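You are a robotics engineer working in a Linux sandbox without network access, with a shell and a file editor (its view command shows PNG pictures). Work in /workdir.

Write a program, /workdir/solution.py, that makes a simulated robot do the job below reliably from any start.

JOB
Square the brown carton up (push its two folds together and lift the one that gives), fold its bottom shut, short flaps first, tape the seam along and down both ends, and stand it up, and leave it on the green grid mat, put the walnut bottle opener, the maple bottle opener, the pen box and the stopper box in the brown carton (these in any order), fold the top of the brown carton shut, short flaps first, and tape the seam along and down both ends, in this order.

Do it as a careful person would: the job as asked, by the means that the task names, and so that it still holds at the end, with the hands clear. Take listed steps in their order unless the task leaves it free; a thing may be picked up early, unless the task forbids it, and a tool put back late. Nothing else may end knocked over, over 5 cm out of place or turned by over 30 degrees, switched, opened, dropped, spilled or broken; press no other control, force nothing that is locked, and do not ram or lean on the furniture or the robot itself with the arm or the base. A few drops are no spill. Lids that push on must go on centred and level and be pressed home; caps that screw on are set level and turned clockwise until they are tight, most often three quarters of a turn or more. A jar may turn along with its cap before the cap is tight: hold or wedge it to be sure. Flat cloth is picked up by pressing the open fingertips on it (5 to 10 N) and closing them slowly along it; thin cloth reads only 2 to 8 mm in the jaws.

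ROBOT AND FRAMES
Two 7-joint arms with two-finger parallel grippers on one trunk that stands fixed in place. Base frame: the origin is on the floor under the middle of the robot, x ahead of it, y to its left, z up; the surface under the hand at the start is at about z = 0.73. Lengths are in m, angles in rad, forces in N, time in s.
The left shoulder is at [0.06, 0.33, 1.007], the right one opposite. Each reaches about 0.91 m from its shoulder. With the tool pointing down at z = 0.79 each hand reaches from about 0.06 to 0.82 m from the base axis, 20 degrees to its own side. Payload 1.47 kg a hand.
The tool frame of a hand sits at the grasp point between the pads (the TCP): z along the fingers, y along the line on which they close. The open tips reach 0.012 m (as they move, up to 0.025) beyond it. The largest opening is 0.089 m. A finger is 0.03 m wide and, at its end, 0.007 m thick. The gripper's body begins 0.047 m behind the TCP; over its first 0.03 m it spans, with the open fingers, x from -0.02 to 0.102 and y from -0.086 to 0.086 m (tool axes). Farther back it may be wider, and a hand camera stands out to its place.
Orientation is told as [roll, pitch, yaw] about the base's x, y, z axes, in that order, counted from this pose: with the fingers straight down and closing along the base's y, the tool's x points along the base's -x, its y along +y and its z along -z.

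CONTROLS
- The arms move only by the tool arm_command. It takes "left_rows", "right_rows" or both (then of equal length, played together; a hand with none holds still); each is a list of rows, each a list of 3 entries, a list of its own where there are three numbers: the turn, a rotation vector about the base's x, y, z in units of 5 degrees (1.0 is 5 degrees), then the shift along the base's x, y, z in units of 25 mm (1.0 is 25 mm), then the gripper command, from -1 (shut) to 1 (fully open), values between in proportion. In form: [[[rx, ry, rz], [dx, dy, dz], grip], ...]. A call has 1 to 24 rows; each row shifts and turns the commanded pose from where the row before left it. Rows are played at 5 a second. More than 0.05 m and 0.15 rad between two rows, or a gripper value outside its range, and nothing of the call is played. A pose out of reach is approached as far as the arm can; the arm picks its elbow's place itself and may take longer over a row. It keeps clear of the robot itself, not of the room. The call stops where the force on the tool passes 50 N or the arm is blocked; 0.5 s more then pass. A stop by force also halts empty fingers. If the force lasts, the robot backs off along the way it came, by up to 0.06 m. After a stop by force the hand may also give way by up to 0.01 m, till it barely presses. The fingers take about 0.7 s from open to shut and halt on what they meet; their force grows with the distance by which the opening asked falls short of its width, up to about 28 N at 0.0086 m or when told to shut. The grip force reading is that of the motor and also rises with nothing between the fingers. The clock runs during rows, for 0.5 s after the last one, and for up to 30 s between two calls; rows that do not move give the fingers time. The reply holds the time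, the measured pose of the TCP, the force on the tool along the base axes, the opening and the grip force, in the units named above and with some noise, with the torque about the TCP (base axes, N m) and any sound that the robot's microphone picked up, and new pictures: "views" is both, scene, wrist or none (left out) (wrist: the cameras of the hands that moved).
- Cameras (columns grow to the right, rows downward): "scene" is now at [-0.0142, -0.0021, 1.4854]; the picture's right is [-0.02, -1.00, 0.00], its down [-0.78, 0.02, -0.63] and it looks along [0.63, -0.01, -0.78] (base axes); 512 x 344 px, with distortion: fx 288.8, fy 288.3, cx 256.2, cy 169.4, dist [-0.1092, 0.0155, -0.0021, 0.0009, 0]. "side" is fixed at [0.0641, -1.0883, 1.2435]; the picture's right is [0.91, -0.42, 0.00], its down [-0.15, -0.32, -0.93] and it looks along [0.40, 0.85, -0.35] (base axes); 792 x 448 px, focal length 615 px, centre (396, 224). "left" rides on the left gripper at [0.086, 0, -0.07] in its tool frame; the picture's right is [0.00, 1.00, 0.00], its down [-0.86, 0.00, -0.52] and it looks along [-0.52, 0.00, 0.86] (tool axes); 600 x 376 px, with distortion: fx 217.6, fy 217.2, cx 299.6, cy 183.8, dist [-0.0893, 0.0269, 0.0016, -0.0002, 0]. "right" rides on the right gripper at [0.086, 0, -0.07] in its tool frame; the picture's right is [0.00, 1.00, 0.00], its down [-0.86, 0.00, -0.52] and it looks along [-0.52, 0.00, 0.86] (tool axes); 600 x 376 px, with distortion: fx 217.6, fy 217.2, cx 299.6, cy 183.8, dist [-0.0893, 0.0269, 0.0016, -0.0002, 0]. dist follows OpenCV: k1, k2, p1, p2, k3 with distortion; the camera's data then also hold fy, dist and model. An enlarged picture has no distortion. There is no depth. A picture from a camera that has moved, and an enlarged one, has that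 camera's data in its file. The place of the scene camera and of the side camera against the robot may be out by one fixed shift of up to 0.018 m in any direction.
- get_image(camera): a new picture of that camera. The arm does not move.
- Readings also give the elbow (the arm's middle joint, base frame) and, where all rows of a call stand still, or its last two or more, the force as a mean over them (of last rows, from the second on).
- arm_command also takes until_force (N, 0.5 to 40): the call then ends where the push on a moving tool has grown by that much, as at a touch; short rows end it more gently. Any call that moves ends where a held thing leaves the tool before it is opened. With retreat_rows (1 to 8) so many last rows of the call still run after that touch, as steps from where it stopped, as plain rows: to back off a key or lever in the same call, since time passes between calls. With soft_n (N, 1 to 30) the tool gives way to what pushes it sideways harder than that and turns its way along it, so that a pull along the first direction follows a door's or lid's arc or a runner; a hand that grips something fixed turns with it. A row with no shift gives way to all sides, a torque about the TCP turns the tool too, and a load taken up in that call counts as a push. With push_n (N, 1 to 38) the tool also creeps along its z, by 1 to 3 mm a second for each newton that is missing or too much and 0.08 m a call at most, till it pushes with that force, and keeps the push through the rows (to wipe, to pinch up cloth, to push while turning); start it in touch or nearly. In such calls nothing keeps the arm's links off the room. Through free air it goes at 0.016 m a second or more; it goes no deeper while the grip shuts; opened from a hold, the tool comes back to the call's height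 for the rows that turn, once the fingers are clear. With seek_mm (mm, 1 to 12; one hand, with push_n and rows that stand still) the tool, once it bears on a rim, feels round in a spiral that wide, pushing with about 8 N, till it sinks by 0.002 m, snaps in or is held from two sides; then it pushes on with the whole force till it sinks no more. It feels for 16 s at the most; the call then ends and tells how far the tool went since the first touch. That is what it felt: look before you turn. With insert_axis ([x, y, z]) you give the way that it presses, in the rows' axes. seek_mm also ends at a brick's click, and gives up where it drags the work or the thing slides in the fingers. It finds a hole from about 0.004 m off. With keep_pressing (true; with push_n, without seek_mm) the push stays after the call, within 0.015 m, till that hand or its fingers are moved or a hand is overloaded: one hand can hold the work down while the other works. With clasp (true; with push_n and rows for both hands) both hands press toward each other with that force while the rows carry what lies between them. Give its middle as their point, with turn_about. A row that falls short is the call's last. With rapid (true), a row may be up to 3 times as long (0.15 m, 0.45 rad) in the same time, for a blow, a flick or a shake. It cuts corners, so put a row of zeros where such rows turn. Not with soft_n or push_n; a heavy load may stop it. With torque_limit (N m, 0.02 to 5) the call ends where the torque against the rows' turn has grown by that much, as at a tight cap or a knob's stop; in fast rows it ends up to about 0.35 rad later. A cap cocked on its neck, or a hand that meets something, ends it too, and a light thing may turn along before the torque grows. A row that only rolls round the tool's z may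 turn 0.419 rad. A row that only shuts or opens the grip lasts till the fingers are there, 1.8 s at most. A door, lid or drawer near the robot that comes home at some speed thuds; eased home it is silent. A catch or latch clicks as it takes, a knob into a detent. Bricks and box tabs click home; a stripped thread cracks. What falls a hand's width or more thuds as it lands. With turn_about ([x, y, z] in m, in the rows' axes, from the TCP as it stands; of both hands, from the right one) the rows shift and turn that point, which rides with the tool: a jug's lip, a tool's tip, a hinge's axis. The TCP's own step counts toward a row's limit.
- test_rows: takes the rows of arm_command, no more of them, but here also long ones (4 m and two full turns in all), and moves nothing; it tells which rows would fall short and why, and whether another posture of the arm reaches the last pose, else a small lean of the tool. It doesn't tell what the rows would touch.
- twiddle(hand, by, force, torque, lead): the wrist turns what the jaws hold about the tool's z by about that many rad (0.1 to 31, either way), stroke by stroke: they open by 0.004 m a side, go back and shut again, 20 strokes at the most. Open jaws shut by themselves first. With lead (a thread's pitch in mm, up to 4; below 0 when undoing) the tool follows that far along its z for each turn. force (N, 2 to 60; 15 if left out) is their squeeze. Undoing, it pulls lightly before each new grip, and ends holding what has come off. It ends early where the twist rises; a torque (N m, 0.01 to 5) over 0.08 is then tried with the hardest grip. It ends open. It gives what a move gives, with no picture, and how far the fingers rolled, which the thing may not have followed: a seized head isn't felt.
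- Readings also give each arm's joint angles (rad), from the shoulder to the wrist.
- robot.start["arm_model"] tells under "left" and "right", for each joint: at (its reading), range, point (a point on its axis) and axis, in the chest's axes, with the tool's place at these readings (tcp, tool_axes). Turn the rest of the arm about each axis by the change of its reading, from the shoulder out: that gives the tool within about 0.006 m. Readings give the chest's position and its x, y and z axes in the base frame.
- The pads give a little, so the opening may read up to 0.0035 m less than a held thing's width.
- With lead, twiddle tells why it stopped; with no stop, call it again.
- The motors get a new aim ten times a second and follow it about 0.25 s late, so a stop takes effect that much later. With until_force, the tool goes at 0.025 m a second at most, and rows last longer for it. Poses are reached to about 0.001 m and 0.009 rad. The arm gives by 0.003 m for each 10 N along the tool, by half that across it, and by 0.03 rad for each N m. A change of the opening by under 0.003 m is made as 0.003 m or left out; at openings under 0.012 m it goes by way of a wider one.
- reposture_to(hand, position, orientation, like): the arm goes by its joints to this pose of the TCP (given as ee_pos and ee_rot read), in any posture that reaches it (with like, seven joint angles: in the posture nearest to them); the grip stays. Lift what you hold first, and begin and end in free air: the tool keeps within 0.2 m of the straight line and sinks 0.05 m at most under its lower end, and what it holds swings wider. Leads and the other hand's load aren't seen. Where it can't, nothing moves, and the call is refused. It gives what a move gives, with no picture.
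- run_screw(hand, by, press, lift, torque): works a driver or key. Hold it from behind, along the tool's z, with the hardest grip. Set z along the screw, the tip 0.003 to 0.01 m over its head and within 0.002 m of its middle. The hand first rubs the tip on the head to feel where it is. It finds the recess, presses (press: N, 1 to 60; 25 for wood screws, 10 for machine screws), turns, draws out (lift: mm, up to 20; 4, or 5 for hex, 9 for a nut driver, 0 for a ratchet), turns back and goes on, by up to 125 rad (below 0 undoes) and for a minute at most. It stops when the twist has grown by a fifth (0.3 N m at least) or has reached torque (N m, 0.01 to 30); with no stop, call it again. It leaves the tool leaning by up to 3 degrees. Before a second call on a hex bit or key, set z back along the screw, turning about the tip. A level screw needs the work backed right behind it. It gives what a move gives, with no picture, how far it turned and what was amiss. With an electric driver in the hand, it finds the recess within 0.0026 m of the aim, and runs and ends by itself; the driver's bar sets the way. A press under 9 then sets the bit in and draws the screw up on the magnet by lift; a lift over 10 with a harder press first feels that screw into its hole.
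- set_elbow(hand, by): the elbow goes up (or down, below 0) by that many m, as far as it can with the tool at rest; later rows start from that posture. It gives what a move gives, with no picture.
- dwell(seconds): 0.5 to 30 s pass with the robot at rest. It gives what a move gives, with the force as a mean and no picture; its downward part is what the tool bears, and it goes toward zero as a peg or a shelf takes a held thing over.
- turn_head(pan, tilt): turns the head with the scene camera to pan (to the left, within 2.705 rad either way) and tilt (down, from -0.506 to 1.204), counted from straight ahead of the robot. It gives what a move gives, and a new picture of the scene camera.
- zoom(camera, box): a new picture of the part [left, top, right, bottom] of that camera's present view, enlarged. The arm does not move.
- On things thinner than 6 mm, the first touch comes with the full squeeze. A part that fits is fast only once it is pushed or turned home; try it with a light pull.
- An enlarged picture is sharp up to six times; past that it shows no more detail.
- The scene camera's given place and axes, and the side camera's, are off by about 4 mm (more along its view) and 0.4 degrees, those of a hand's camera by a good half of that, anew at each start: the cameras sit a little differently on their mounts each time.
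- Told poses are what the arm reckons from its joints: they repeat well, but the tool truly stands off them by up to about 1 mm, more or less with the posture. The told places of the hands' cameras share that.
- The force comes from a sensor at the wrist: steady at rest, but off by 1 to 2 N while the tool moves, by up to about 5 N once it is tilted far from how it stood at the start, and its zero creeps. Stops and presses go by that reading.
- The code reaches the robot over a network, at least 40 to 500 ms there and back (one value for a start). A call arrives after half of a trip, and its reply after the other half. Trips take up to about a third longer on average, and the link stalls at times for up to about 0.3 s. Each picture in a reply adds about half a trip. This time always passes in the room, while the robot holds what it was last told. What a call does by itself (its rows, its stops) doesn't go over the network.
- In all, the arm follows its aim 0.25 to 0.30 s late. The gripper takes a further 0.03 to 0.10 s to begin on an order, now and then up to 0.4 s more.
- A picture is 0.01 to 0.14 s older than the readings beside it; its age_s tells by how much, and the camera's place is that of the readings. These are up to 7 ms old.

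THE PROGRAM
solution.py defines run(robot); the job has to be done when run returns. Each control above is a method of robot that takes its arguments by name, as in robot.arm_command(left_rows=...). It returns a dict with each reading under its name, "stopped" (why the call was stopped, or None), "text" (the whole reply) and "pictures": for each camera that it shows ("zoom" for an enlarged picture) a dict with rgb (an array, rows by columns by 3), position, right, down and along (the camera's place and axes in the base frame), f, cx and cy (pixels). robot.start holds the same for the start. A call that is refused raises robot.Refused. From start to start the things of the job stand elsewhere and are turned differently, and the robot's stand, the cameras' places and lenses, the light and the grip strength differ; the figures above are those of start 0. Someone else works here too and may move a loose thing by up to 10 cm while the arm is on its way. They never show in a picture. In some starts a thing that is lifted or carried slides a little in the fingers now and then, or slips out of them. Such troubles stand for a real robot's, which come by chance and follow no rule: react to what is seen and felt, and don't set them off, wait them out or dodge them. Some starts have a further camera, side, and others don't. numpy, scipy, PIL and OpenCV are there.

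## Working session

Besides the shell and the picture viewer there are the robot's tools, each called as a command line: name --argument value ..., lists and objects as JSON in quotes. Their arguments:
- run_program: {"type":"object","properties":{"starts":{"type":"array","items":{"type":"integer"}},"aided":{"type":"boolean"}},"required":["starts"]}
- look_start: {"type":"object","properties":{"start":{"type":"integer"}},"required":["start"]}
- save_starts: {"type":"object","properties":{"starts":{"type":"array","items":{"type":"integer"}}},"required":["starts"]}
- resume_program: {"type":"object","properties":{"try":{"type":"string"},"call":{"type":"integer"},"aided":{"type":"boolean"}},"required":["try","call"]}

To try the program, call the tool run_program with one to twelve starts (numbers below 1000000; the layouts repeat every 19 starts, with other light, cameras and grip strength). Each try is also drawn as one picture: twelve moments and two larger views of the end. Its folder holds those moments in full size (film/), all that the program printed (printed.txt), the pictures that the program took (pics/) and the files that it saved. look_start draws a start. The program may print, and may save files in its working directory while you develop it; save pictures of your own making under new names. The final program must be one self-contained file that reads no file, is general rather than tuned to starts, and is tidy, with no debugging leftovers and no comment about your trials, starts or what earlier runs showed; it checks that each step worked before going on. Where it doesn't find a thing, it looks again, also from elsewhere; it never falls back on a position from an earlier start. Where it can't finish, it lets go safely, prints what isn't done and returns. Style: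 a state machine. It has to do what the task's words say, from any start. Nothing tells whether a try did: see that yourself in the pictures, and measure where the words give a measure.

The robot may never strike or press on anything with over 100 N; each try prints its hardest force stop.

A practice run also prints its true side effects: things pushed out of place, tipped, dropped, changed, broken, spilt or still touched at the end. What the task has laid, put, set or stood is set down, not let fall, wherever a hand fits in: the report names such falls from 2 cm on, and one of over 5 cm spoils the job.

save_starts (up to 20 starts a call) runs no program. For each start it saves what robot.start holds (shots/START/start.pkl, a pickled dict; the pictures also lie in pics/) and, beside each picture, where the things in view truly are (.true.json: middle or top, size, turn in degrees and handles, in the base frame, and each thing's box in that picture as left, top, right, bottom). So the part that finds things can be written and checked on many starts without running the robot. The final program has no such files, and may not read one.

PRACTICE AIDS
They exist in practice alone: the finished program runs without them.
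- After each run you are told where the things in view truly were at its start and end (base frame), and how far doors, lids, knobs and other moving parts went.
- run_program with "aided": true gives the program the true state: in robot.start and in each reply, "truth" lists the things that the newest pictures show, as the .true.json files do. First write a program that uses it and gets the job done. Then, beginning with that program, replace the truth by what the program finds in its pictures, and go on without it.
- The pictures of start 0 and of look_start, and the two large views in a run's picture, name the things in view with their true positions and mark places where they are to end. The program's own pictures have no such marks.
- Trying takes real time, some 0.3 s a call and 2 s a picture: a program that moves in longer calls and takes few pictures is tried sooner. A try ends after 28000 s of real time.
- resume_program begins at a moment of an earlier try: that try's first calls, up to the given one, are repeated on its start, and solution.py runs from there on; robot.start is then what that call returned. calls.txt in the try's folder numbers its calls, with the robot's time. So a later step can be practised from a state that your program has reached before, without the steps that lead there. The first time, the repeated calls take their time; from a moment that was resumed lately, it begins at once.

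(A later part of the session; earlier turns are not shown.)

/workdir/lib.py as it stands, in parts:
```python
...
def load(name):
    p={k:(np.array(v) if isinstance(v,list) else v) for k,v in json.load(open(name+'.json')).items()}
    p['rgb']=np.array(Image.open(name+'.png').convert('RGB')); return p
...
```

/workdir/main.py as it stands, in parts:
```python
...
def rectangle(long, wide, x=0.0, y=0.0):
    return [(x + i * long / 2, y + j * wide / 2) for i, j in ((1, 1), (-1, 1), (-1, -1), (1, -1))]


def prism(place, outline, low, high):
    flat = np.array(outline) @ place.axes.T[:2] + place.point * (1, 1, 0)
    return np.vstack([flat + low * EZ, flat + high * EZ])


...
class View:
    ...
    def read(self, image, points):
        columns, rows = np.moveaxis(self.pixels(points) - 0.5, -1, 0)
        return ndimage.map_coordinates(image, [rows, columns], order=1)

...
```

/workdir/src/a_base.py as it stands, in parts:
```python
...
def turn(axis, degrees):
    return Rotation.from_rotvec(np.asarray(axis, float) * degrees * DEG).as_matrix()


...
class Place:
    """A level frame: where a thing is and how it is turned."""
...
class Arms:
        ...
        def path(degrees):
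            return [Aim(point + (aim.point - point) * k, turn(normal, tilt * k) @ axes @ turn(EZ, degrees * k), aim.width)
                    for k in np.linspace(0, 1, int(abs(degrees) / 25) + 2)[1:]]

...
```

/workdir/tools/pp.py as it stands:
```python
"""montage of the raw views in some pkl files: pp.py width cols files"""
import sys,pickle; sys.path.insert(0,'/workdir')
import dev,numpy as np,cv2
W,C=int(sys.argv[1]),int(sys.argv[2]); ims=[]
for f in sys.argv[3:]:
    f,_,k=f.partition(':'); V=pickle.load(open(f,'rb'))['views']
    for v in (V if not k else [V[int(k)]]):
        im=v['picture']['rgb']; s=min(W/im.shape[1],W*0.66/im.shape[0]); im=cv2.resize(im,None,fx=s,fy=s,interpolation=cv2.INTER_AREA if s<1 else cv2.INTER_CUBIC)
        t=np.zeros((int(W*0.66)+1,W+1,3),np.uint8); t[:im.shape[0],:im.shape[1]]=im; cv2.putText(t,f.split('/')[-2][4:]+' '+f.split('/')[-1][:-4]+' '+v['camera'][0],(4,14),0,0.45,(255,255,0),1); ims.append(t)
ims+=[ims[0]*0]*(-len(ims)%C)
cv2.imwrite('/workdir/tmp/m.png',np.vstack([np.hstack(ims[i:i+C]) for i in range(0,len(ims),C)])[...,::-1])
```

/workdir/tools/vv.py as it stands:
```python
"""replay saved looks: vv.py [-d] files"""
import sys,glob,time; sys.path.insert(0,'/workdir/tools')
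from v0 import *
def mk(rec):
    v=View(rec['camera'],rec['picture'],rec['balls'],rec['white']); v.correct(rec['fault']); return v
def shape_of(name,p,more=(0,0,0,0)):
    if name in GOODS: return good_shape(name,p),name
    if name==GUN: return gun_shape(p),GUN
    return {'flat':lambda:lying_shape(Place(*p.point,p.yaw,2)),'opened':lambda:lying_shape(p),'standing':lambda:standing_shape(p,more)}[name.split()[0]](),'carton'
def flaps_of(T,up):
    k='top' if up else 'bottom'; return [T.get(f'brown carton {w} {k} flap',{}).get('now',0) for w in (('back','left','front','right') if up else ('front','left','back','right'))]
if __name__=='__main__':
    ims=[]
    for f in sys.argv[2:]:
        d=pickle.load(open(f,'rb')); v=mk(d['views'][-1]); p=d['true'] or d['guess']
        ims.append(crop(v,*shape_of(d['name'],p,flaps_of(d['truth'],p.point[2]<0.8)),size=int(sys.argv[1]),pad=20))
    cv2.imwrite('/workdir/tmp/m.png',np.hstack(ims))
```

View /workdir/tmp/m.png

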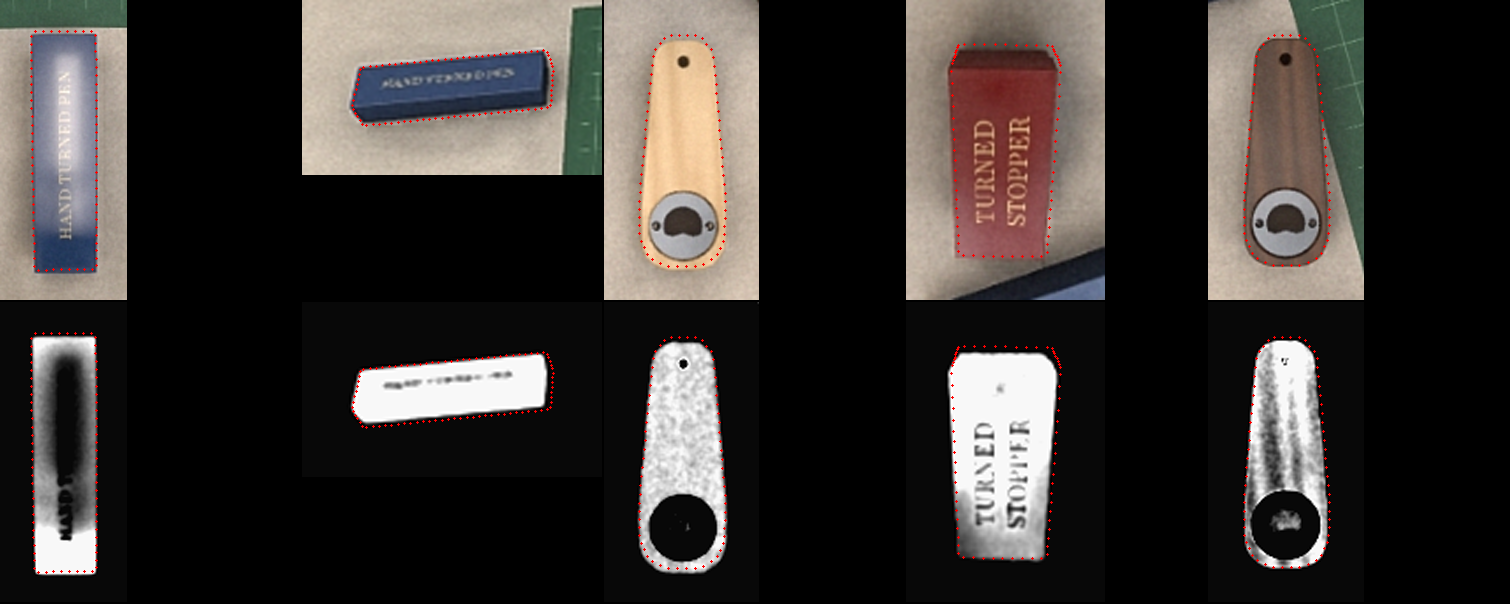

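```bash
cd /workdir && python3 - <<'E'
import sys,pickle; sys.path.insert(0,'/workdir')
import dev
d=pickle.load(open('runs/051_start29/p146_tape.pkl','rb'))
for k,t in d['truth'].items(): print(k,{a:b for a,b in t.items() if a not in('name','box')})
E
python3 tools/pp.py 700 2 runs/051_start29/p146_tape.pkl; D=runs/051_start29 tools/lg take_gun | head -62
```

```text
brown carton {'centre': [0.458, -0.122, 0.854], 'size': [0.22, 0.096, 0.004], 'yaw': -77.0, 'tilt': 90, 'foot_top_z': [0.806, 0.902]}
green grid mat {'top': [0.488, -0.06, 0.73], 'size': [0.45, 0.3], 'yaw': -90.0}
walnut bottle opener {'centre': [0.431, 0.193, 0.741], 'size': [0.048, 0.128, 0.022], 'yaw': 74.0, 'tilt': 0, 'foot_top_z': [0.73, 0.752]}
brown carton inside {'top': [0.532, -0.105, 0.896], 'size': [0.208, 0.138], 'yaw': -77.0}
maple bottle opener {'centre': [0.408, 0.33, 0.741], 'size': [0.048, 0.128, 0.022], 'yaw': 25.0, 'tilt': 0, 'foot_top_z': [0.73, 0.752]}
pen box {'centre': [0.553, 0.255, 0.743], 'size': [0.04, 0.15, 0.026], 'yaw': -180.0, 'tilt': 0, 'foot_top_z': [0.73, 0.756]}
stopper box {'centre': [0.658, 0.238, 0.749], 'size': [0.095, 0.044, 0.038], 'yaw': -25.0, 'tilt': 0, 'foot_top_z': [0.73, 0.768]}
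brown carton back wall {'centre': [0.607, -0.087, 0.854], 'moves': 'turns', 'axis': [0.0, 0.0, 1.0], 'pivot': [0.631, -0.194, 0.854], 'now': 90.2, 'shut_open': [90.0, 0.0]}
brown carton back top flap {'centre': [0.607, -0.087, 0.768], 'handles': [[0.607, -0.087, 0.738]], 'moves': 'turns', 'axis': [-0.23, 0.97, 0.0], 'pivot': [0.607, -0.087, 0.806], 'now': 0.7, 'shut_open': [90.0, 0.0]}
brown carton front top flap {'centre': [0.458, -0.122, 0.768], 'handles': [[0.458, -0.122, 0.738]], 'moves': 'turns', 'axis': [0.23, -0.97, 0.0], 'pivot': [0.458, -0.122, 0.806], 'now': -0.2, 'shut_open': [90.0, 0.0]}
brown carton left wall {'centre': [0.507, 0.004, 0.854], 'moves': 'turns', 'axis': [0.0, 0.0, 1.0], 'pivot': [0.58, 0.02, 0.854], 'now': 89.8, 'shut_open': [90.0, 0.0]}
brown carton left top flap {'centre': [0.506, 0.005, 0.772], 'handles': [[0.506, 0.005, 0.742]], 'moves': 'turns', 'axis': [-0.97, -0.23, 0.0], 'pivot': [0.507, 0.004, 0.81], 'now': -1.1, 'shut_open': [90.0, 0.0]}
brown carton back bottom flap {'centre': [0.57, -0.096, 0.902], 'handles': [[0.55, -0.137, 0.902]], 'moves': 'turns', 'axis': [0.23, -0.97, 0.0], 'pivot': [0.607, -0.087, 0.902], 'now': 90.2, 'shut_open': [90.0, 0.0]}
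brown carton front bottom flap {'centre': [0.495, -0.113, 0.902], 'handles': [[0.516, -0.072, 0.902]], 'moves': 'turns', 'axis': [-0.23, 0.97, 0.0], 'pivot': [0.458, -0.122, 0.902], 'now': 90.2, 'shut_open': [90.0, 0.0]}
brown carton left bottom flap {'centre': [0.515, -0.033, 0.898], 'handles': [[0.546, -0.056, 0.898]], 'moves': 'turns', 'axis': [0.97, 0.23, 0.0], 'pivot': [0.507, 0.004, 0.898], 'now': 89.9, 'shut_open': [90.0, 0.0]}
carton leaflet {'centre': [0.837, -0.08, 0.863], 'size': [0.42, 0.193, 0.265], 'yaw': -90.0, 'tilt': 0, 'foot_top_z': [0.73, 0.995]}
red tape gun {'centre': [0.513, -0.375, 0.759], 'size': [0.307, 0.125, 0.058], 'yaw': 7.0, 'tilt': 0, 'foot_top_z': [0.73, 0.788], 'handles': [[0.422, -0.404, 0.759]]}
brown carton right bottom flap {'centre': [0.55, -0.176, 0.898], 'handles': [[0.52, -0.153, 0.898]], 'moves': 'turns', 'axis': [-0.97, -0.23, 0.0], 'pivot': [0.559, -0.213, 0.898], 'now': 89.9, 'shut_open': [90.0, 0.0]}
brown carton right wall {'centre': [0.559, -0.213, 0.854], 'moves': 'turns', 'axis': [0.0, 0.0, 1.0], 'pivot': [0.485, -0.229, 0.854], 'now': 89.8, 'shut_open': [90.0, 0.0]}
brown carton right top flap {'centre': [0.558, -0.213, 0.772], 'handles': [[0.558, -0.213, 0.742]], 'moves': 'turns', 'axis': [0.97, 0.23, 0.0], 'pivot': [0.559, -0.213, 0.81], 'now': 0.7, 'shut_open': [90.0, 0.0]}
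light switch rocker {'centre': [0.984, -0.62, 1.163], 'handles': [[0.984, -0.62, 1.143]], 'moves': 'turns', 'axis': [0.0, -1.0, 0.0], 'pivot': [0.985, -0.62, 1.163], 'now': 7.0, 'shut_open': [-7.0, 7.0]}
== take_gun
90 take_gun:1125 t200 l14N R[0.409 -0.393 1.05] F[0.1 0.1 0.1] w30 
91 take_gun:1126 t204 l14N R[0.46 -0.393 0.924] F[0.3 0.2 0.4] w30 !J7=2.87 q[-0.3 -0.2 0.2 2.4 0.0 1.0 2.9] e[0.06 -0.32 1.31] 
   see tape gun right 1 q0.60 [] err [3.5 2.1] 0.8 sh90
93 take_gun:1128 t206 l15N R[0.462 -0.393 0.825] F[0.4 0.2 0.2] w50 !J7=2.90 
94 take_gun:1129 t209 l14N R[0.462 -0.393 0.764] F[0.3 -0.1 0.2] w50 !J7=2.95 
95 take_gun:1130 t211 l14N R[0.462 -0.393 0.764] F[-0.5 -0.2 0.7] w22 !J7=2.95 
96 take_gun:1131 t213 l14N R[0.462 -0.393 0.865] F[0.3 0.0 -3.9] w22 !J7=2.90  [tape in [-52, 18, 6]]
97 take_gun:1133 t215 l14N R[0.6 -0.55 1.0] F[0.2 0.3 -3.9] w22 bb90 fb90 lb90 lw89 rb90 c[0.459, -0.121, 0.854] y-77.0 t90
98 take_gun:1134 t219 l14N R[0.678 -0.591 1.091] F[0.4 0.2 -4.0] w22 q[0.2 0.4 -0.7 2.1 -0.1 -0.7 1.1] e[0.21 -0.33 1.27]  [tape in [-54, 17, 9]]
== first_end
99 first_end:1140 t221 l14N R[0.597 -0.402 1.002] F[0.5 -0.2 -3.6] w22 !J6=-1.52 
102 first_end:1142 t223 l14N R[0.592 -0.381 0.994] F[0.9 -0.2 -3.8] w22 !J6=-1.54 
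103 first_end:1144 t224 l14N R[0.591 -0.376 0.994] F[0.5 0.0 -3.7] w22 !J6=-1.54 
104 first_end:1144 t225 l14N R[0.591 -0.373 0.994] F[1.0 -1.1 -3.7] w22 !J6=-1.53 
105 first_end:1144 t226 l14N R[0.589 -0.371 0.995] F[1.6 -4.0 -3.4] w22 !J6=-1.53 
106 first_end:1146 t233 l14N R[0.576 -0.31 1.092] F[0.3 -0.1 -3.9] w22 
107 first_end:1146 t238 l14N R[0.55 -0.202 1.118] F[0.3 -0.1 -3.4] w22 
108 first_end:1146 t240 l14N R[0.549 -0.198 1.118] F[0.6 -0.1 -4.0] w22 
109 first_end:1149 t241 l14N R[0.549 -0.199 1.116] F[0.5 0.2 -4.0] w22 
110 first_end:1149 t242 l14N R[0.549 -0.198 1.115] F[0.7 -0.2 -3.6] w22 
111 first_end:1149 t243 l14N R[0.549 -0.198 1.114] F[0.6 0.0 -0.3] w22 
112 first_end:1149 t244 l14N R[0.548 -0.198 1.114] F[1.0 0.0 2.3] w22  heard: rip
113 first_end:1151 t248 l14N R[0.536 -0.143 1.114] F[0.7 -0.6 3.1] w22  heard: rip
== seam
114 seam:1156 t249 L[0.514 -0.023 0.946] F[0.2 -0.2 0.1] w40 r3N bb90 fb90 lb90 lw89 rb90 c[0.458, -0.121, 0.854] y-77.0 t90
115 seam:1157 t252 L[0.551 0.331 1.2] F[0.0 -0.4 -0.1] w45 r4N 
116 seam:1161 t258 R[0.496 0.027 1.086] F[0.7 -0.5 0.9] w22 bb90 fb90 lb89 lw89 rb89 c[0.458, -0.121, 0.854] y-77.0 t90
117 seam:1161 t263 R[0.466 0.153 1.026] F[0.7 -0.3 1.0] w22  heard: snap, rip
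== last_end
118 last_end:1170 t267 L[0.539 -0.104 0.935] F[-0.1 -0.3 0.0] w45 
119 last_end:1171 t268 L[0.539 -0.104 0.931] F[-0.5 0.2 1.5] w45 
120 last_end:1171 t270 L[0.539 -0.104 0.931] F[-1.8 1.6 5.7] w45 
121 last_end:1171 t271 L[0.54 -0.105 0.931] F[-2.6 2.9 10.1] w46  heard: rip
122 last_end:1171 t272 L[0.54 -0.104 0.93] F[-2.8 3.5 12.6] w46 bb90 fb90 lb89 lw89 rb89 c[0.459, -0.121, 0.854] y-77.0 t90
== down_end
123 down_end:1176 t277 l13N R[0.458 0.184 0.992] F[-0.2 1.9 -3.3] w22 
124 down_end:1178 t278 l12N R[0.458 0.182 0.993] F[-0.4 3.5 -3.2] w22 bb90 fb90 lb89 lw89 rb89 c[0.46, -0.122, 0.854] y-77.0 t90 heard: rip
125 down_end:1178 t280 l11N R[0.458 0.18 0.993] F[-0.4 4.3 -3.4] w22 
126 down_end:1179 t282 l11N R[0.458 0.18 0.959] F[-1.1 4.5 -3.0] w22 bb90 fb90 lb89 lw89 rb89 c[0.46, -0.123, 0.854] y-77.0 t90 heard: rip
127 down_end:1181 t284 l11N R[0.47 0.136 1.011] F[-0.1 2.6 -3.6] w22 bb90 fb90 lb89 lw89 rb89 c[0.459, -0.123, 0.854] y-77.0 t90
128 down_end:1181 t286 l12N R[0.475 0.112 1.029] F[0.3 3.4 -4.5] w22  heard: snap
129 down_end:1186 t288 l11N R[0.456 0.193 1.06] F[0.7 0.2 -4.0] w22 
== put_gun
130 put_gun:1191 t289 L[0.54 -0.104 0.95] F[-0.1 -0.2 0.2] w45 r4N bb90 fb90 lb89 lw89 rb89 c[0.458, -0.122, 0.854] y-77.0 t90 stopped in row 3 (left hand): the held thing left the tool; the commanded pose is now the 
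131 put_gun:1191 t290 L[0.537 -0.105 0.951] F[-0.2 -0.3 0.1] w45 r4N 
132 put_gun:1192 t293 L[0.5 0.33 1.199] F[0.0 -0.3 -0.1] w45 r4N 
133 put_gun:1193 t299 R[0.649 -0.535 1.092] F[0.6 0.0 -4.3] w22 bb90? fb90? lb89? lw89? rb89 r7 c[0.458, -0.122, 0.854] y-77.0 t90 [tape in [-57, 18, 9]]
134 put_gun:1193 t300 R[0.678 -0.591 1.091] F[0.6 0.0 -3.7] w22 
135 reposture_to REFUSED it found no way there; nothing moved
136 put_gun:1195 t302 R[0.617 -0.552 1.019] F[0.5 -0.2 -4.0] w22 q[0.1 0.0 -0.5 2.2 -0.1 0.2 2.1] e[0.12 -0.35 1.3] 
137 put_gun:1195 t304 R[0.459 -0.393 0.984] F[0.0 0.1 -4.1] w22 !J7=2.86 q[-0.3 -0.2 0.1 2.2 0.0 1.1 2.9] e[0.05 -0.32 1.3] 
138 put_gun:1196 t307 R[0.459 -0.392 0.784] F[0.4 -0.1 -4.1] w22 !J7=2.93 
139 put_gun:1197 t308 R[0.459 -0.393 0.779] F[1.1 0.0 -3.0] w22 !J7=2.93  stopped in row 4 (right hand): the force on the tool changed by as much as was asked; the 
140 put_gun:1198 t310 R[0.46 -0.393 0.779] F[0.0 0.0 0.4] w51 !J7=2.93  [tape at [513, -375, 759] y7 t0]
141 put_gun:1199 t312 R[0.46 -0.392 0.964] F[0.1 0.2 0.0] w51 !J7=2.88 
== check_tape
142 check_tape:1207 t316 L[0.483 0.103 1.044] F[0.1 -0.4 0.2] w45 q[0.1 -0.2 0.2 2.1 0.5 1.0 1.9] e[0.05 0.32 1.3] 
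143 check_tape:1207 t318 R[0.58 -0.306 1.044] F[0.3 0.0 0.6] w51 q[-0.1 0.2 -0.0 1.5 0.4 1.5 1.1] e[0.18 -0.35 1.28] 
144 check_tape:1208 t320 L[0.49 0.074 0.953] F[-0.1 -0.3 -0.2] w89 R[0.572 -0.276 0.954] F[0.7 0.1 0.3] w89 
147 check_tape:1210 t321 L[0.474 0.142 1.044] F[0.0 -0.4 -0.2] w89 R[0.589 -0.344 1.044] F[0.6 0.2 -0.3] w89 
== turn_over
```

View /workdir/tmp/m.png

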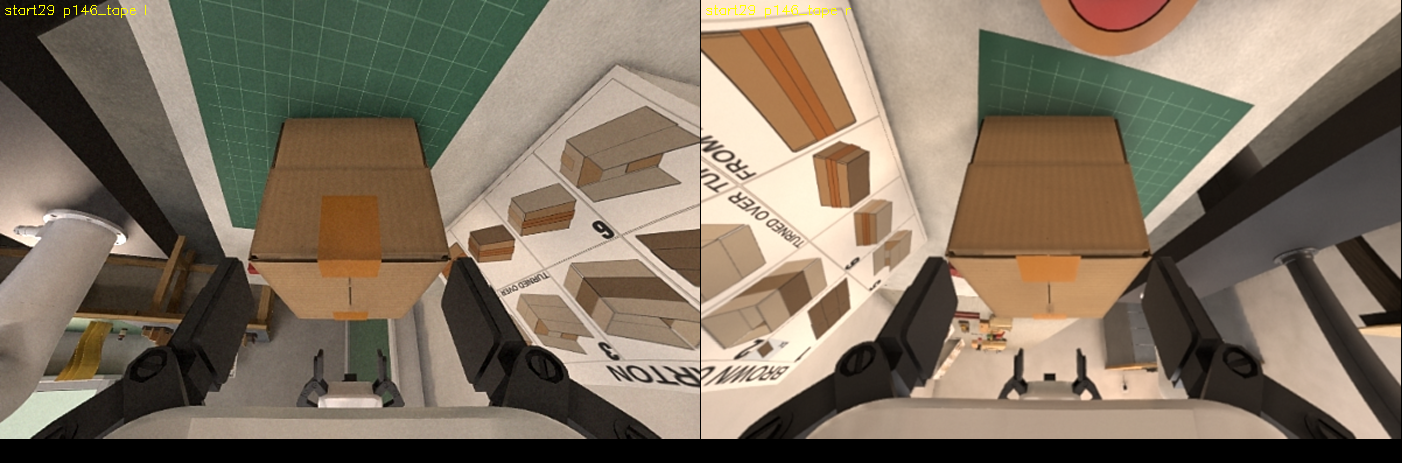

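```bash
cd /workdir && cat > tmp/h2.py <<'E'
import sys,glob,pickle; sys.path.insert(0,'/workdir/tools')
from vv import *
files=sorted(glob.glob('/workdir/runs/052_*/p*.pkl'))
files.insert([i for i,f in enumerate(files) if '29/p035' in f][0],'/workdir/runs/051_start29/p101_gun.pkl')
COLOURS['handle']=((0.55,0.12),(1.15,0.15),0.24)
def measure(v,p,R,start,spread):
    def model(n):
        body=prism(Place(0,0,0,0),rectangle(0.131,n[5],-0.0875,-0.017),-0.0105,0.0115)
        return [p+(body-n[:3])@turn(EZ,n[4])@turn(EY,n[3])@GUN_HOLD@R.T]
    return v.fit(model,'handle',start,spread)
ref=None
for f in files:
    d=pickle.load(open(f,'rb')); v=mk(d['views'][0]); p,R=d['pose']['right']; t=d['truth']['red tape gun']
    c=R.T@(np.array(t['centre'])-p); h=R.T@(np.array(t['handles'][0])-p); e=h-c
    if 'grasp' in f:
        x0=-0.04 if c[0]>-0.047 else -0.055
        if x0==-0.04 and '33' not in f: ref=None; continue
        alt=[measure(v,p,R,vec(x0+dx,-0.017,0.005,0,0,0.021),vec(0.006,0.003,1e-4,0.01,3,0.002))[0][0]*1000 for dx in (-0.004,0.004)]
        ref,q,k=measure(v,p,R,vec(x0,-0.017,0.005,0,0,0.021),vec(0.006,0.003,1e-4,0.01,3,0.002)); n=ref
        zero=measure(v,p,R,ref,vec(0.006,0.003,0.003,8,3,1e-5))[0]; print('   alt',np.round(alt,1),'width %.1f'%(ref[5]*1e3),'zero',np.round((zero-ref)[:4]*[1e3,1e3,1e3,1],1))
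    elif ref is None: continue
    else: n,q,k=measure(v,p,R,zero,vec(0.006,0.003,0.003,8,3,1e-5)); n=n-zero+ref
    cc=((vec(0,0,0)-n[:3])@turn(EZ,n[4])@turn(EY,n[3])@GUN_HOLD)
    print(f[14:].ljust(28),'c',np.round(c*1000,1),'phi %5.1f'%np.degrees(np.arctan2(-e[2],e[0])),'|',np.round(cc*1000,1),'droop %.1f yaw %.1f q%.2f k%.2f'%(-n[3],n[4],q,k))
E
python3 tmp/h2.py; grep -h "see tape" runs/04[4-8]*/log.txt runs/051*/log.txt
```

```text
   alt [-59.  -57.9] width 21.2 zero [-0.1  0.2 -0.2  0.2]
052_start25/p026_grasp.pkl   c [-55.   16.6   4.6] phi  -0.2 | [-58.5  16.    5. ] droop -0.0 yaw 0.2 q1.00 k0.40
052_start25/p031_ready.pkl   c [-54.4  17.1   4.5] phi  -1.1 | [-58.2  17.5   5. ] droop -0.1 yaw 0.3 q1.00 k0.42
052_start25/p035_back.pkl    c [-55.1  17.3   5.1] phi  -0.2 | [-58.1  16.1   5.5] droop -0.2 yaw 0.2 q1.00 k0.40
   alt [-59.1 -59.1] width 21.1 zero [ 0.4  0.  -0.   0.1]
052_start29/p026_grasp.pkl   c [-56.2  17.7   4.8] phi  -0.2 | [-59.5  16.8   5. ] droop -0.0 yaw 0.3 q1.00 k0.42
052_start29/p031_ready.pkl   c [-57.   16.4   5.1] phi  -0.3 | [-61.   16.5   3.7] droop -0.0 yaw 0.0 q1.00 k0.40
051_start29/p101_gun.pkl     c [-53.5  17.7   9.3] phi   5.5 | [-61.2  16.4   8.3] droop 6.1 yaw 0.3 q1.00 k0.29
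052_start29/p035_back.pkl    c [-56.4  17.8   5.2] phi  -0.3 | [-59.9  16.9   4.4] droop -0.3 yaw 0.0 q1.00 k0.37
   alt [-58.  -57.4] width 21.5 zero [ 0.5  0.3 -0.2  0.3]
052_start32/p024_grasp.pkl   c [-56.   16.9   5.1] phi   0.1 | [-57.1  14.3   5. ] droop -0.0 yaw -0.1 q1.00 k0.40
052_start32/p029_ready.pkl   c [-56.3  17.7   5.7] phi   0.7 | [-57.4  16.2   5.4] droop 0.5 yaw 0.1 q1.00 k0.39
052_start32/p031_back.pkl    c [-55.9  17.3   5.4] phi   0.3 | [-57.5  15.    5.1] droop 0.5 yaw -0.2 q1.00 k0.42
   alt [-48.9 -48.3] width 21.6 zero [ 0.5  0.5 -0.5  0.2]
052_start33/p007_grasp.pkl   c [-40.5  17.4   6. ] phi   0.2 | [-48.7  15.6   5. ] droop -0.0 yaw 0.2 q1.00 k0.39
052_start33/p012_ready.pkl   c [-41.2  18.1   6.9] phi   1.6 | [-48.3  17.4   6.5] droop 1.8 yaw -0.1 q1.00 k0.40
052_start33/p014_back.pkl    c [-41.6  17.4   6.5] phi   1.6 | [-49.2  16.8   5.4] droop 1.3 yaw -0.4 q1.00 k0.39
   alt [-66.7 -57.8] width 21.8 zero [-0.3  0.2 -0.7  0.5]
052_start33/p024_grasp.pkl   c [-55.8  17.5   4.3] phi  -0.0 | [-64.7  15.4   5. ] droop -0.0 yaw 0.2 q0.83 k0.47
052_start33/p029_ready.pkl   c [-55.8  18.3   4.4] phi   0.0 | [-65.   16.9   5.1] droop 0.4 yaw 0.2 q0.81 k0.44
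052_start33/p031_back.pkl    c [-55.4  17.3   5.5] phi   0.1 | [-64.4  16.5   5.1] droop -0.0 yaw -0.2 q0.81 k0.44
   alt [-58.  -57.5] width 20.9 zero [ 0.3 -0.1 -0.2  0.1]
052_start35/p027_grasp.pkl   c [-55.3  17.5   5.1] phi  -0.2 | [-57.9  17.2   5. ] droop -0.0 yaw 0.4 q1.00 k0.40
052_start35/p032_ready.pkl   c [-55.8  17.9   4. ] phi  -0.8 | [-57.8  18.3   4.2] droop -0.9 yaw 0.3 q1.00 k0.40
052_start35/p036_back.pkl    c [-55.9  17.6   6.4] phi  -0.2 | [-56.9  17.3   4.6] droop -0.8 yaw 0.1 q1.00 k0.40
   see tape gun scene 1 q0.83 [] err [ 1.3 -0.4] 0.0 sh90
   see tape gun scene 1 q0.69 [] err [ 2.8 -2. ] 0.6 sh90
   see tape gun scene 1 q0.83 [] err [ 1.1 -0.5] -0.0 sh90
   see tape gun right 2 q0.68 [] err [0.4 1. ] 0.4 sh90
   see tape gun right 1 q0.68 [] err [0.3 1.2] 0.1 sh90
   see tape gun scene 1 q0.61 [] err [ 3.7 -2.3] 0.6 sh90
   see tape gun right 1 q0.66 [] err [ 0.5 -3. ] 0.7 sh90
   see tape gun scene 1 q0.78 [] err [0.2 1.2] 0.1 sh90
   see tape gun scene 1 q0.77 [] err [0.4 2. ] 0.2 sh90
   see tape gun right 1 q0.60 [] err [3.5 2.1] 0.8 sh90
   see tape gun scene 1 q0.76 [] err [ 3.  -2.4] 0.0 sh90
   see tape gun right 1 q0.66 [] err [ 2.5 -0.6] 0.3 sh90
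```

```bash
cd /workdir && python3 tools/vv.py 380 runs/051_start29/v092_tape.pkl runs/051_start35/v094_tape.pkl $(ls runs/046_start2/v*_tape.pkl | tail -2); for d in 041_start0 046_start2; do D=runs/$d tools/lg first_end | grep -E "^[0-9]+ (first_end|seam|down_end)" | cut -c1-150 | sed 's/ bb9.*t90//' | head -24; done
```

```text
235 first_end:551 t612 l14N R[0.58 -0.549 0.999] F[0.2 0.7 -4.0] w22 q[0.1 0.4 -0.6 1.6 0.2 1.3 2.6] e[0.2 -0.35 1.27] 
236 first_end:552 t619 l14N R[0.618 -0.548 1.095] F[0.4 0.8 -4.2] w22 q[-1.2 0.3 1.0 2.4 0.2 -1.0 0.4] e[0.14 -0.43 1.28] 
237 first_end:552 t620 l14N R[0.621 -0.547 1.099] F[-0.4 0.8 -3.5] w22 q[-1.2 0.4 1.0 2.4 0.2 -1.1 0.3] e[0.15 -0.44 1.27] 
238 first_end:553 t622 l15N R[0.621 -0.448 0.927] F[0.3 0.4 -4.0] w22 q[-1.2 1.0 0.7 2.3 -0.9 -1.1 0.4] e[0.18 -0.57 1.14] 
239 first_end:554 t624 l14N R[0.616 -0.426 0.909] F[0.4 0.1 -4.2] w22 q[-1.2 1.0 0.7 2.3 -0.9 -1.1 0.3] e[0.2 -0.57 1.12] 
240 first_end:556 t626 l14N R[0.615 -0.422 0.91] F[0.4 0.4 -3.8] w22 q[-1.2 1.0 0.7 2.3 -0.9 -1.1 0.3] e[0.2 -0.57 1.13] 
241 first_end:556 t627 l14N R[0.614 -0.418 0.909] F[0.3 0.6 -4.0] w22 q[-1.2 1.0 0.7 2.3 -0.9 -1.1 0.3] e[0.2 -0.56 1.12] lb89? 
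242 first_end:556 t629 l14N R[0.613 -0.416 0.909] F[0.8 -2.0 -3.7] w22 q[-1.2 1.0 0.7 2.3 -0.9 -1.1 0.3] e[0.2 -0.56 1.13]  heard: rip
243 first_end:556 t630 l14N R[0.613 -0.414 0.91] F[1.4 -4.0 -3.6] w22 q[-1.2 1.0 0.7 2.3 -0.8 -1.1 0.2] e[0.2 -0.56 1.13]  heard: snap, rip
244 first_end:558 t636 l14N R[0.599 -0.359 1.012] F[0.2 0.4 -4.2] w22 q[-1.1 0.6 0.9 2.6 -0.6 -1.2 0.1] e[0.18 -0.49 1.23] lb89?
245 first_end:558 t642 l14N R[0.572 -0.255 1.041] F[0.4 0.5 -3.8] w22 q[-0.8 0.4 0.9 2.7 -0.2 -1.3 -0.3] e[0.18 -0.4 1.27] 
246 first_end:558 t644 l14N R[0.568 -0.241 1.044] F[0.6 0.6 -4.0] w22 q[-0.8 0.3 0.9 2.7 -0.1 -1.3 -0.4] e[0.18 -0.39 1.27] 
247 first_end:561 t645 l14N R[0.568 -0.241 1.042] F[0.4 0.5 -4.0] w22 q[-0.8 0.3 0.9 2.7 -0.1 -1.3 -0.4] e[0.18 -0.39 1.27] 
248 first_end:561 t646 l14N R[0.568 -0.241 1.041] F[0.4 0.6 -3.2] w22 q[-0.8 0.4 0.9 2.7 -0.1 -1.3 -0.4] e[0.18 -0.39 1.27] 
249 first_end:561 t648 l14N R[0.568 -0.241 1.041] F[0.4 0.4 2.5] w22 q[-0.8 0.4 0.9 2.7 -0.1 -1.3 -0.4] e[0.18 -0.39 1.27]  heard: rip
250 first_end:563 t651 l14N R[0.554 -0.188 1.04] F[0.2 -0.3 3.1] w22 q[-0.6 0.4 1.0 2.7 0.1 -1.4 -0.5] e[0.2 -0.37 1.27] lb89? l
252 seam:568 t654 L[0.528 -0.072 0.87] F[-0.3 0.1 -0.4] w40 q[-0.6 1.4 1.5 2.0 -1.5 0.7 0.0] e[0.33 0.45 1.06] r4N 
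253 seam:569 t658 L[0.552 0.33 1.202] F[-0.2 0.2 -0.6] w45 q[-1.0 0.8 2.0 1.2 -0.8 2.0 -0.8] e[0.21 0.48 1.22] r4N 
254 seam:573 t663 R[0.509 -0.02 1.013] F[0.8 -0.3 2.6] w22 !J6=-1.59 q[0.1 0.6 0.9 2.4 0.5 -1.6 -1.2] e[0.26 -0.27 1.22]  heard: rip, rip, rip, rip
255 seam:573 t669 R[0.476 0.108 0.952] F[0.3 0.7 2.5] w22 !J6=-1.53 q[0.8 0.8 0.4 2.0 0.8 -1.5 -1.6] e[0.21 -0.13 1.17] lb89? lt
263 down_end:588 t687 l9N R[0.467 0.138 0.917] F[0.5 0.7 -3.8] w22 !J6=-1.51 q[1.0 1.0 0.3 1.8 0.8 -1.5 -1.6] e[0.2 -0.1 1.13]  heard: rip
264 down_end:590 t688 l8N R[0.467 0.136 0.918] F[-0.3 4.0 -3.4] w22 !J6=-1.51 q[1.0 1.0 0.3 1.8 0.8 -1.5 -1.6] e[0.2 -0.1 1.14] 
265 down_end:591 t692 l8N R[0.467 0.136 0.873] F[0.0 3.1 -3.6] w22 !J6=-1.48 q[1.1 1.1 0.2 1.8 0.9 -1.5 -1.5] e[0.19 -0.08 1.1] 
266 down_end:593 t694 l8N R[0.48 0.087 0.93] F[-0.1 2.1 -4.2] w22 !J6=-1.50 q[0.9 0.8 0.2 2.1 0.8 -1.5 -1.1] e[0.2 -0.12 1.17] lls: cannot access 'runs/046_start2/v*_tape.pkl': No such file or directory
sed: can't read runs/046_start2/log.txt: No such file or directory
```

View /workdir/tmp/m.png

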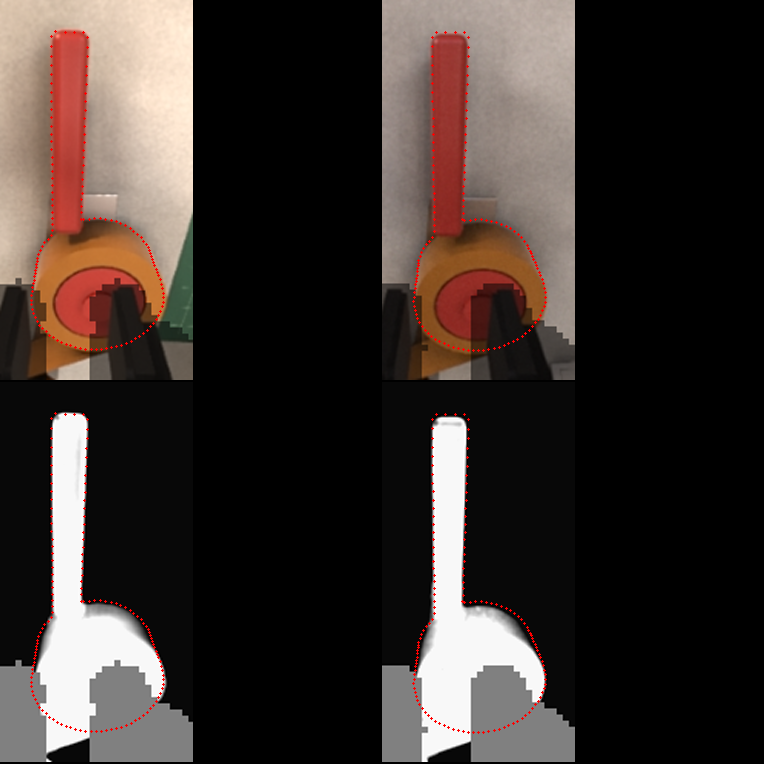

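```bash
cd /workdir && python3 - <<'E'
import sys,glob,pickle; sys.path.insert(0,'/workdir')
import dev,numpy as np,cv2
ims=[]
for f in ['052_start25/p026_grasp','052_start25/p031_ready','052_start29/p026_grasp','052_start32/p024_grasp','052_start33/p024_grasp','052_start33/p029_ready','052_start35/p032_ready','051_start29/p101_gun']:
    im=pickle.load(open(f'runs/{f}.pkl','rb'))['views'][0]['picture']['rgb']; ims.append(im[:350,215:385,::-1])
cv2.imwrite('tmp/m.png',np.hstack(ims))
E
```

```text
(no output)
```

View /workdir/tmp/m.png

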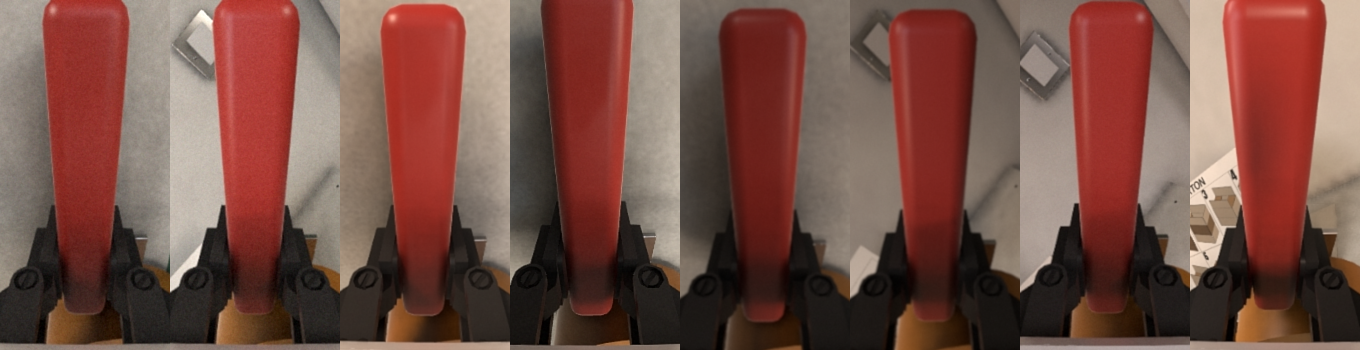

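```bash
cd /workdir && sed -i "s/v=mk(d\['views'\]\[0\]);/v=mk(d['views'][0]); v.free[:]=1;/" tmp/h2.py && python3 tmp/h2.py
```

```text
   alt [-57.2 -56.8] width 21.5 zero [ 1.6 -0.  -0.5  0.7]
052_start25/p026_grasp.pkl   c [-55.   16.6   4.6] phi  -0.2 | [-57.5  16.2   5. ] droop -0.0 yaw 0.1 q0.98 k0.93
052_start25/p031_ready.pkl   c [-54.4  17.1   4.5] phi  -1.1 | [-54.5  17.5   1.8] droop -1.9 yaw 0.3 q0.96 k0.93
052_start25/p035_back.pkl    c [-55.1  17.3   5.1] phi  -0.2 | [-55.8  16.3   4.7] droop -0.9 yaw 0.1 q1.00 k0.93
   alt [-58.6 -58.1] width 21.6 zero [ 3.3  0.1 -1.1  1.8]
052_start29/p026_grasp.pkl   c [-56.2  17.7   4.8] phi  -0.2 | [-58.4  17.4   5. ] droop -0.0 yaw 0.1 q1.00 k0.92
052_start29/p031_ready.pkl   c [-57.   16.4   5.1] phi  -0.3 | [-58.   16.7   2.3] droop -0.9 yaw -0.1 q0.95 k0.92
051_start29/p101_gun.pkl     c [-53.5  17.7   9.3] phi   5.5 | [-58.   17.1   7.4] droop 5.8 yaw -0.0 q0.93 k0.92
052_start29/p035_back.pkl    c [-56.4  17.8   5.2] phi  -0.3 | [-56.6  17.2   3.3] droop -1.0 yaw -0.1 q0.95 k0.92
   alt [-57.2 -56.8] width 21.8 zero [ 3.3  0.2 -1.2  1.4]
052_start32/p024_grasp.pkl   c [-56.   16.9   5.1] phi   0.1 | [-56.8  15.1   5. ] droop -0.0 yaw -0.4 q0.95 k0.92
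052_start32/p029_ready.pkl   c [-56.3  17.7   5.7] phi   0.7 | [-53.8  16.    3.8] droop -0.2 yaw 0.2 q0.95 k0.89
052_start32/p031_back.pkl    c [-55.9  17.3   5.4] phi   0.3 | [-54.1  14.9   3. ] droop -0.5 yaw -0.2 q1.00 k0.92
   alt [-48.3 -48.1] width 22.4 zero [ 6.8  0.  -3.2  3.8]
052_start33/p007_grasp.pkl   c [-40.5  17.4   6. ] phi   0.2 | [-48.2  16.1   5. ] droop -0.0 yaw -0.1 q1.00 k0.89
052_start33/p012_ready.pkl   c [-41.2  18.1   6.9] phi   1.6 | [-45.9  16.8   4.6] droop 0.7 yaw 0.1 q0.94 k0.82
052_start33/p014_back.pkl    c [-41.6  17.4   6.5] phi   1.6 | [-47.9  15.8   4.1] droop 0.3 yaw 0.1 q0.96 k0.82
   alt [-66.4 -58.8] width 22.5 zero [ 7.1 -0.1 -2.3  2.6]
052_start33/p024_grasp.pkl   c [-55.8  17.5   4.3] phi  -0.0 | [-66.   15.7   5. ] droop -0.0 yaw 0.1 q0.89 k1.00
052_start33/p029_ready.pkl   c [-55.8  18.3   4.4] phi   0.0 | [-62.9  16.7   2.6] droop -1.2 yaw 0.3 q0.88 k0.92
052_start33/p031_back.pkl    c [-55.4  17.3   5.5] phi   0.1 | [-63.5  16.2   2.8] droop -1.5 yaw -0.1 q0.89 k0.92
   alt [-57.7 -57.3] width 21.3 zero [ 2.6 -0.  -0.7  1.4]
052_start35/p027_grasp.pkl   c [-55.3  17.5   5.1] phi  -0.2 | [-57.5  18.2   5. ] droop -0.0 yaw -0.0 q0.96 k0.93
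052_start35/p032_ready.pkl   c [-55.8  17.9   4. ] phi  -0.8 | [-56.2  18.6   3.4] droop -1.3 yaw 0.2 q0.95 k0.93
052_start35/p036_back.pkl    c [-55.9  17.6   6.4] phi  -0.2 | [-55.4  17.7   4.1] droop -0.9 yaw -0.1 q0.96 k0.93
```

```bash
cd /workdir && cat > tmp/h2.py <<'E'
import sys,glob,pickle; sys.path.insert(0,'/workdir/tools')
from vv import *
files=sorted(glob.glob('/workdir/runs/052_*/p*.pkl'))
files.insert([i for i,f in enumerate(files) if '29/p035' in f][0],'/workdir/runs/051_start29/p101_gun.pkl')
files.insert([i for i,f in enumerate(files) if '35/p036' in f][0],'/workdir/runs/051_start35/p103_gun.pkl')
COLOURS['handle']=((0.7,0.12),(1.15,0.15),0.3)
def measure(v,p,R,start,x0):
    def model(n):
        body=prism(Place(0,0,0,0),rectangle(0.22,0.021,-0.06,-0.017),-0.0105,0.0115)
        return [p+(body-vec(x0,*n[:2]))@turn(EZ,n[3])@turn(EY,n[2])@GUN_HOLD@R.T]
    return v.fit(model,'handle',start,vec(0.003,0.003,8,3))
ref=None
for f in files:
    d=pickle.load(open(f,'rb')); v=mk(d['views'][0]); p,R=d['pose']['right']; t=d['truth']['red tape gun']
    c=R.T@(np.array(t['centre'])-p); h=R.T@(np.array(t['handles'][0])-p); e=h-c
    nom=vec(-0.017,0.005,0,0); x0=-0.055
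    n,q,k=measure(v,p,R,nom,x0)
    if 'grasp' in f: ref=n; t0=np.degrees(np.arctan2(-e[2],e[0])); print('  ',np.round(ref*[1e3,1e3,1,1],1)); continue
    n=n-ref+nom
    cc=((vec(0,0,0)-vec(x0,*n[:2]))@turn(EZ,n[3])@turn(EY,n[2])@GUN_HOLD)
    print(f[14:].ljust(28),'c',np.round(c*1000,1),'phi %5.1f'%(np.degrees(np.arctan2(-e[2],e[0]))),'|',np.round(cc*1000,1),'droop %.1f yaw %.1f q%.2f k%.2f'%(-n[2],n[3],q,k))
E
python3 tmp/h2.py
```

```text
   [-16.    4.8  -0.6   0. ]
052_start25/p012_ready.pkl   c [-39.9  16.9   5.1] phi   0.3 | [-55.   18.8   5.6] droop 0.6 yaw 0.3 q0.68 k0.35
052_start25/p016_back.pkl    c [-40.   17.6   5. ] phi  -0.4 | [-55.2  17.3   4.8] droop -0.7 yaw 0.4 q0.80 k0.31
   [-16.2   4.7   0.2   0.2]
052_start25/p031_ready.pkl   c [-54.4  17.1   4.5] phi  -1.1 | [-55.   18.5   5. ] droop -0.1 yaw 0.1 q0.77 k0.32
052_start25/p035_back.pkl    c [-55.1  17.3   5.1] phi  -0.2 | [-55.   17.1   5.6] droop -0.0 yaw -0.1 q0.79 k0.29
   [-17.    5.    0.5   0.1]
052_start29/p012_ready.pkl   c [-40.6  17.4   5.5] phi  -0.4 | [-54.9  17.2   5.7] droop 0.8 yaw 0.0 q0.69 k0.33
052_start29/p016_back.pkl    c [-40.3  17.8   5.6] phi  -0.1 | [-55.   17.    5.6] droop 0.2 yaw -0.0 q0.73 k0.34
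   [-17.1   4.7   0.4   0.3]
052_start29/p031_ready.pkl   c [-57.   16.4   5.1] phi  -0.3 | [-54.8  16.8   5.5] droop 0.8 yaw -0.3 q0.76 k0.30
051_start29/p101_gun.pkl     c [-53.5  17.7   9.3] phi   5.5 | [-53.9  16.9  11.6] droop 8.1 yaw -0.2 q0.50 k0.42
052_start29/p035_back.pkl    c [-56.4  17.8   5.2] phi  -0.3 | [-54.9  17.1   5.3] droop 0.1 yaw -0.3 q0.69 k0.33
   [-14.7   3.8   0.1   0.2]
052_start32/p012_ready.pkl   c [-45.3  17.3  29.1] phi  36.4 | [-55.2  21.2   8.2] droop 2.9 yaw 1.4 q0.09 k0.33
052_start32/p014_back.pkl    c [-45.3  17.6  29.3] phi  36.5 | [-53.9  21.7  11.8] droop 5.9 yaw -0.3 q0.10 k0.31
   [-14.4   4.   -0.1  -0.1]
052_start32/p029_ready.pkl   c [-56.3  17.7   5.7] phi   0.7 | [-55.   18.7   5.8] droop 0.8 yaw 0.2 q0.75 k0.33
052_start32/p031_back.pkl    c [-55.9  17.3   5.4] phi   0.3 | [-54.9  17.4   5.9] droop 0.9 yaw -0.0 q0.67 k0.38
   [-15.8   6.1  -2.2   0.1]
052_start33/p012_ready.pkl   c [-41.2  18.1   6.9] phi   1.6 | [-54.9  18.5   4.2] droop 0.7 yaw -0.2 q0.85 k0.27
052_start33/p014_back.pkl    c [-41.6  17.4   6.5] phi   1.6 | [-54.9  17.4   4.2] droop 0.6 yaw -0.2 q0.83 k0.30
   [-15.9   4.1  -0.7   0.1]
052_start33/p029_ready.pkl   c [-55.8  18.3   4.4] phi   0.0 | [-54.9  18.4   6.1] droop 1.0 yaw -0.0 q0.73 k0.31
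052_start33/p031_back.pkl    c [-55.4  17.3   5.5] phi   0.1 | [-54.9  17.7   5.2] droop 0.1 yaw -0.3 q0.73 k0.31
   [-17.7   4.9  -0.2   0.6]
052_start35/p013_ready.pkl   c [-41.4  17.9   4.5] phi  -0.5 | [-54.9  18.2   4.9] droop -0.5 yaw -0.4 q0.80 k0.31
052_start35/p017_back.pkl    c [-41.7  18.    4.9] phi  -0.3 | [-54.9  17.5   4.6] droop -0.4 yaw -0.4 q0.79 k0.29
   [-17.6   4.7   0.4   0.5]
052_start35/p032_ready.pkl   c [-55.8  17.9   4. ] phi  -0.8 | [-55.   18.3   4.6] droop -0.8 yaw -0.2 q0.81 k0.28
051_start35/p103_gun.pkl     c [-57.9  17.1  30.4] phi  32.3 | [-52.6  16.1  13.6] droop 10.6 yaw -2.9 q0.05 k0.41
052_start35/p036_back.pkl    c [-55.9  17.6   6.4] phi  -0.2 | [-55.   17.1   4.6] droop -0.9 yaw -0.3 q0.88 k0.26
```

```bash
cd /workdir && cat > tmp/t1.py <<'E'
import sys,glob,pickle; sys.path.insert(0,'/workdir/tools')
from vv import *
np.set_printoptions(precision=2)
for f in sys.argv[1:]:
    d=pickle.load(open(f,'rb')); box=d['box']
    for rec in d['views']:
        v=mk(rec); side=SIDE[rec['camera']]; top,end=HALF_HIGH+BOARD/2,HALF_LONG+BOARD/2
        for nm,line in (('top',[box.at(0,side*a,top) for a in np.linspace(0,0.1,11)]),('wall',[box.at(0,side*end,top-a) for a in np.linspace(0.01,0.06,11)])):
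            across=np.array(line)[:,None]+np.outer([-0.045,-0.008,0.008,0.045],box.ex)
            b=v.read(cv2.GaussianBlur(v.tint.sum(2),(0,0),1),across); print(f[5:],rec['camera'][0],nm,b[:,1:3].min(1)-b[:,[0,3]].mean(1))
E
python3 tmp/t1.py runs/051_start29/p146_tape.pkl; D=runs/041_start0 tools/lg first_end | grep -E "^[0-9]+ (first_end|seam|down_end)" | sed 's/ q\[.*\] e\[[^]]*\]//; s/ [a-z][bt][0-9].*t90//' | cut -c1-130 | head -3; grep -l first_end runs/*/log.txt
```

```text
051_start29/p146_tape.pkl l top [-0.02 -0.01 -0.01 -0.01 -0.01 -0.01 -0.    0.15  0.53  0.51  0.58]
051_start29/p146_tape.pkl l wall [0.52 0.54 0.54 0.54 0.59 0.63 0.65 0.67 0.68 0.66 0.13]
051_start29/p146_tape.pkl r top [-0.01 -0.   -0.01 -0.01 -0.    0.03  0.25  0.44  0.48  0.49  0.5 ]
051_start29/p146_tape.pkl r wall [-0.01 -0.01  0.    0.   -0.   -0.01 -0.01 -0.   -0.    0.    0.  ]
235 first_end:551 t612 l14N R[0.58 -0.549 0.999] F[0.2 0.7 -4.0] w22 
236 first_end:552 t619 l14N R[0.618 -0.548 1.095] F[0.4 0.8 -4.2] w22 
237 first_end:552 t620 l14N R[0.621 -0.547 1.099] F[-0.4 0.8 -3.5] w22 
runs/032_start0/log.txt
runs/034_start0/log.txt
runs/035_start0/log.txt
runs/037_start0/log.txt
runs/041_start0/log.txt
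runs/045_start2/log.txt
runs/048_start26/log.txt
runs/051_start29/log.txt
runs/051_start35/log.txt
```

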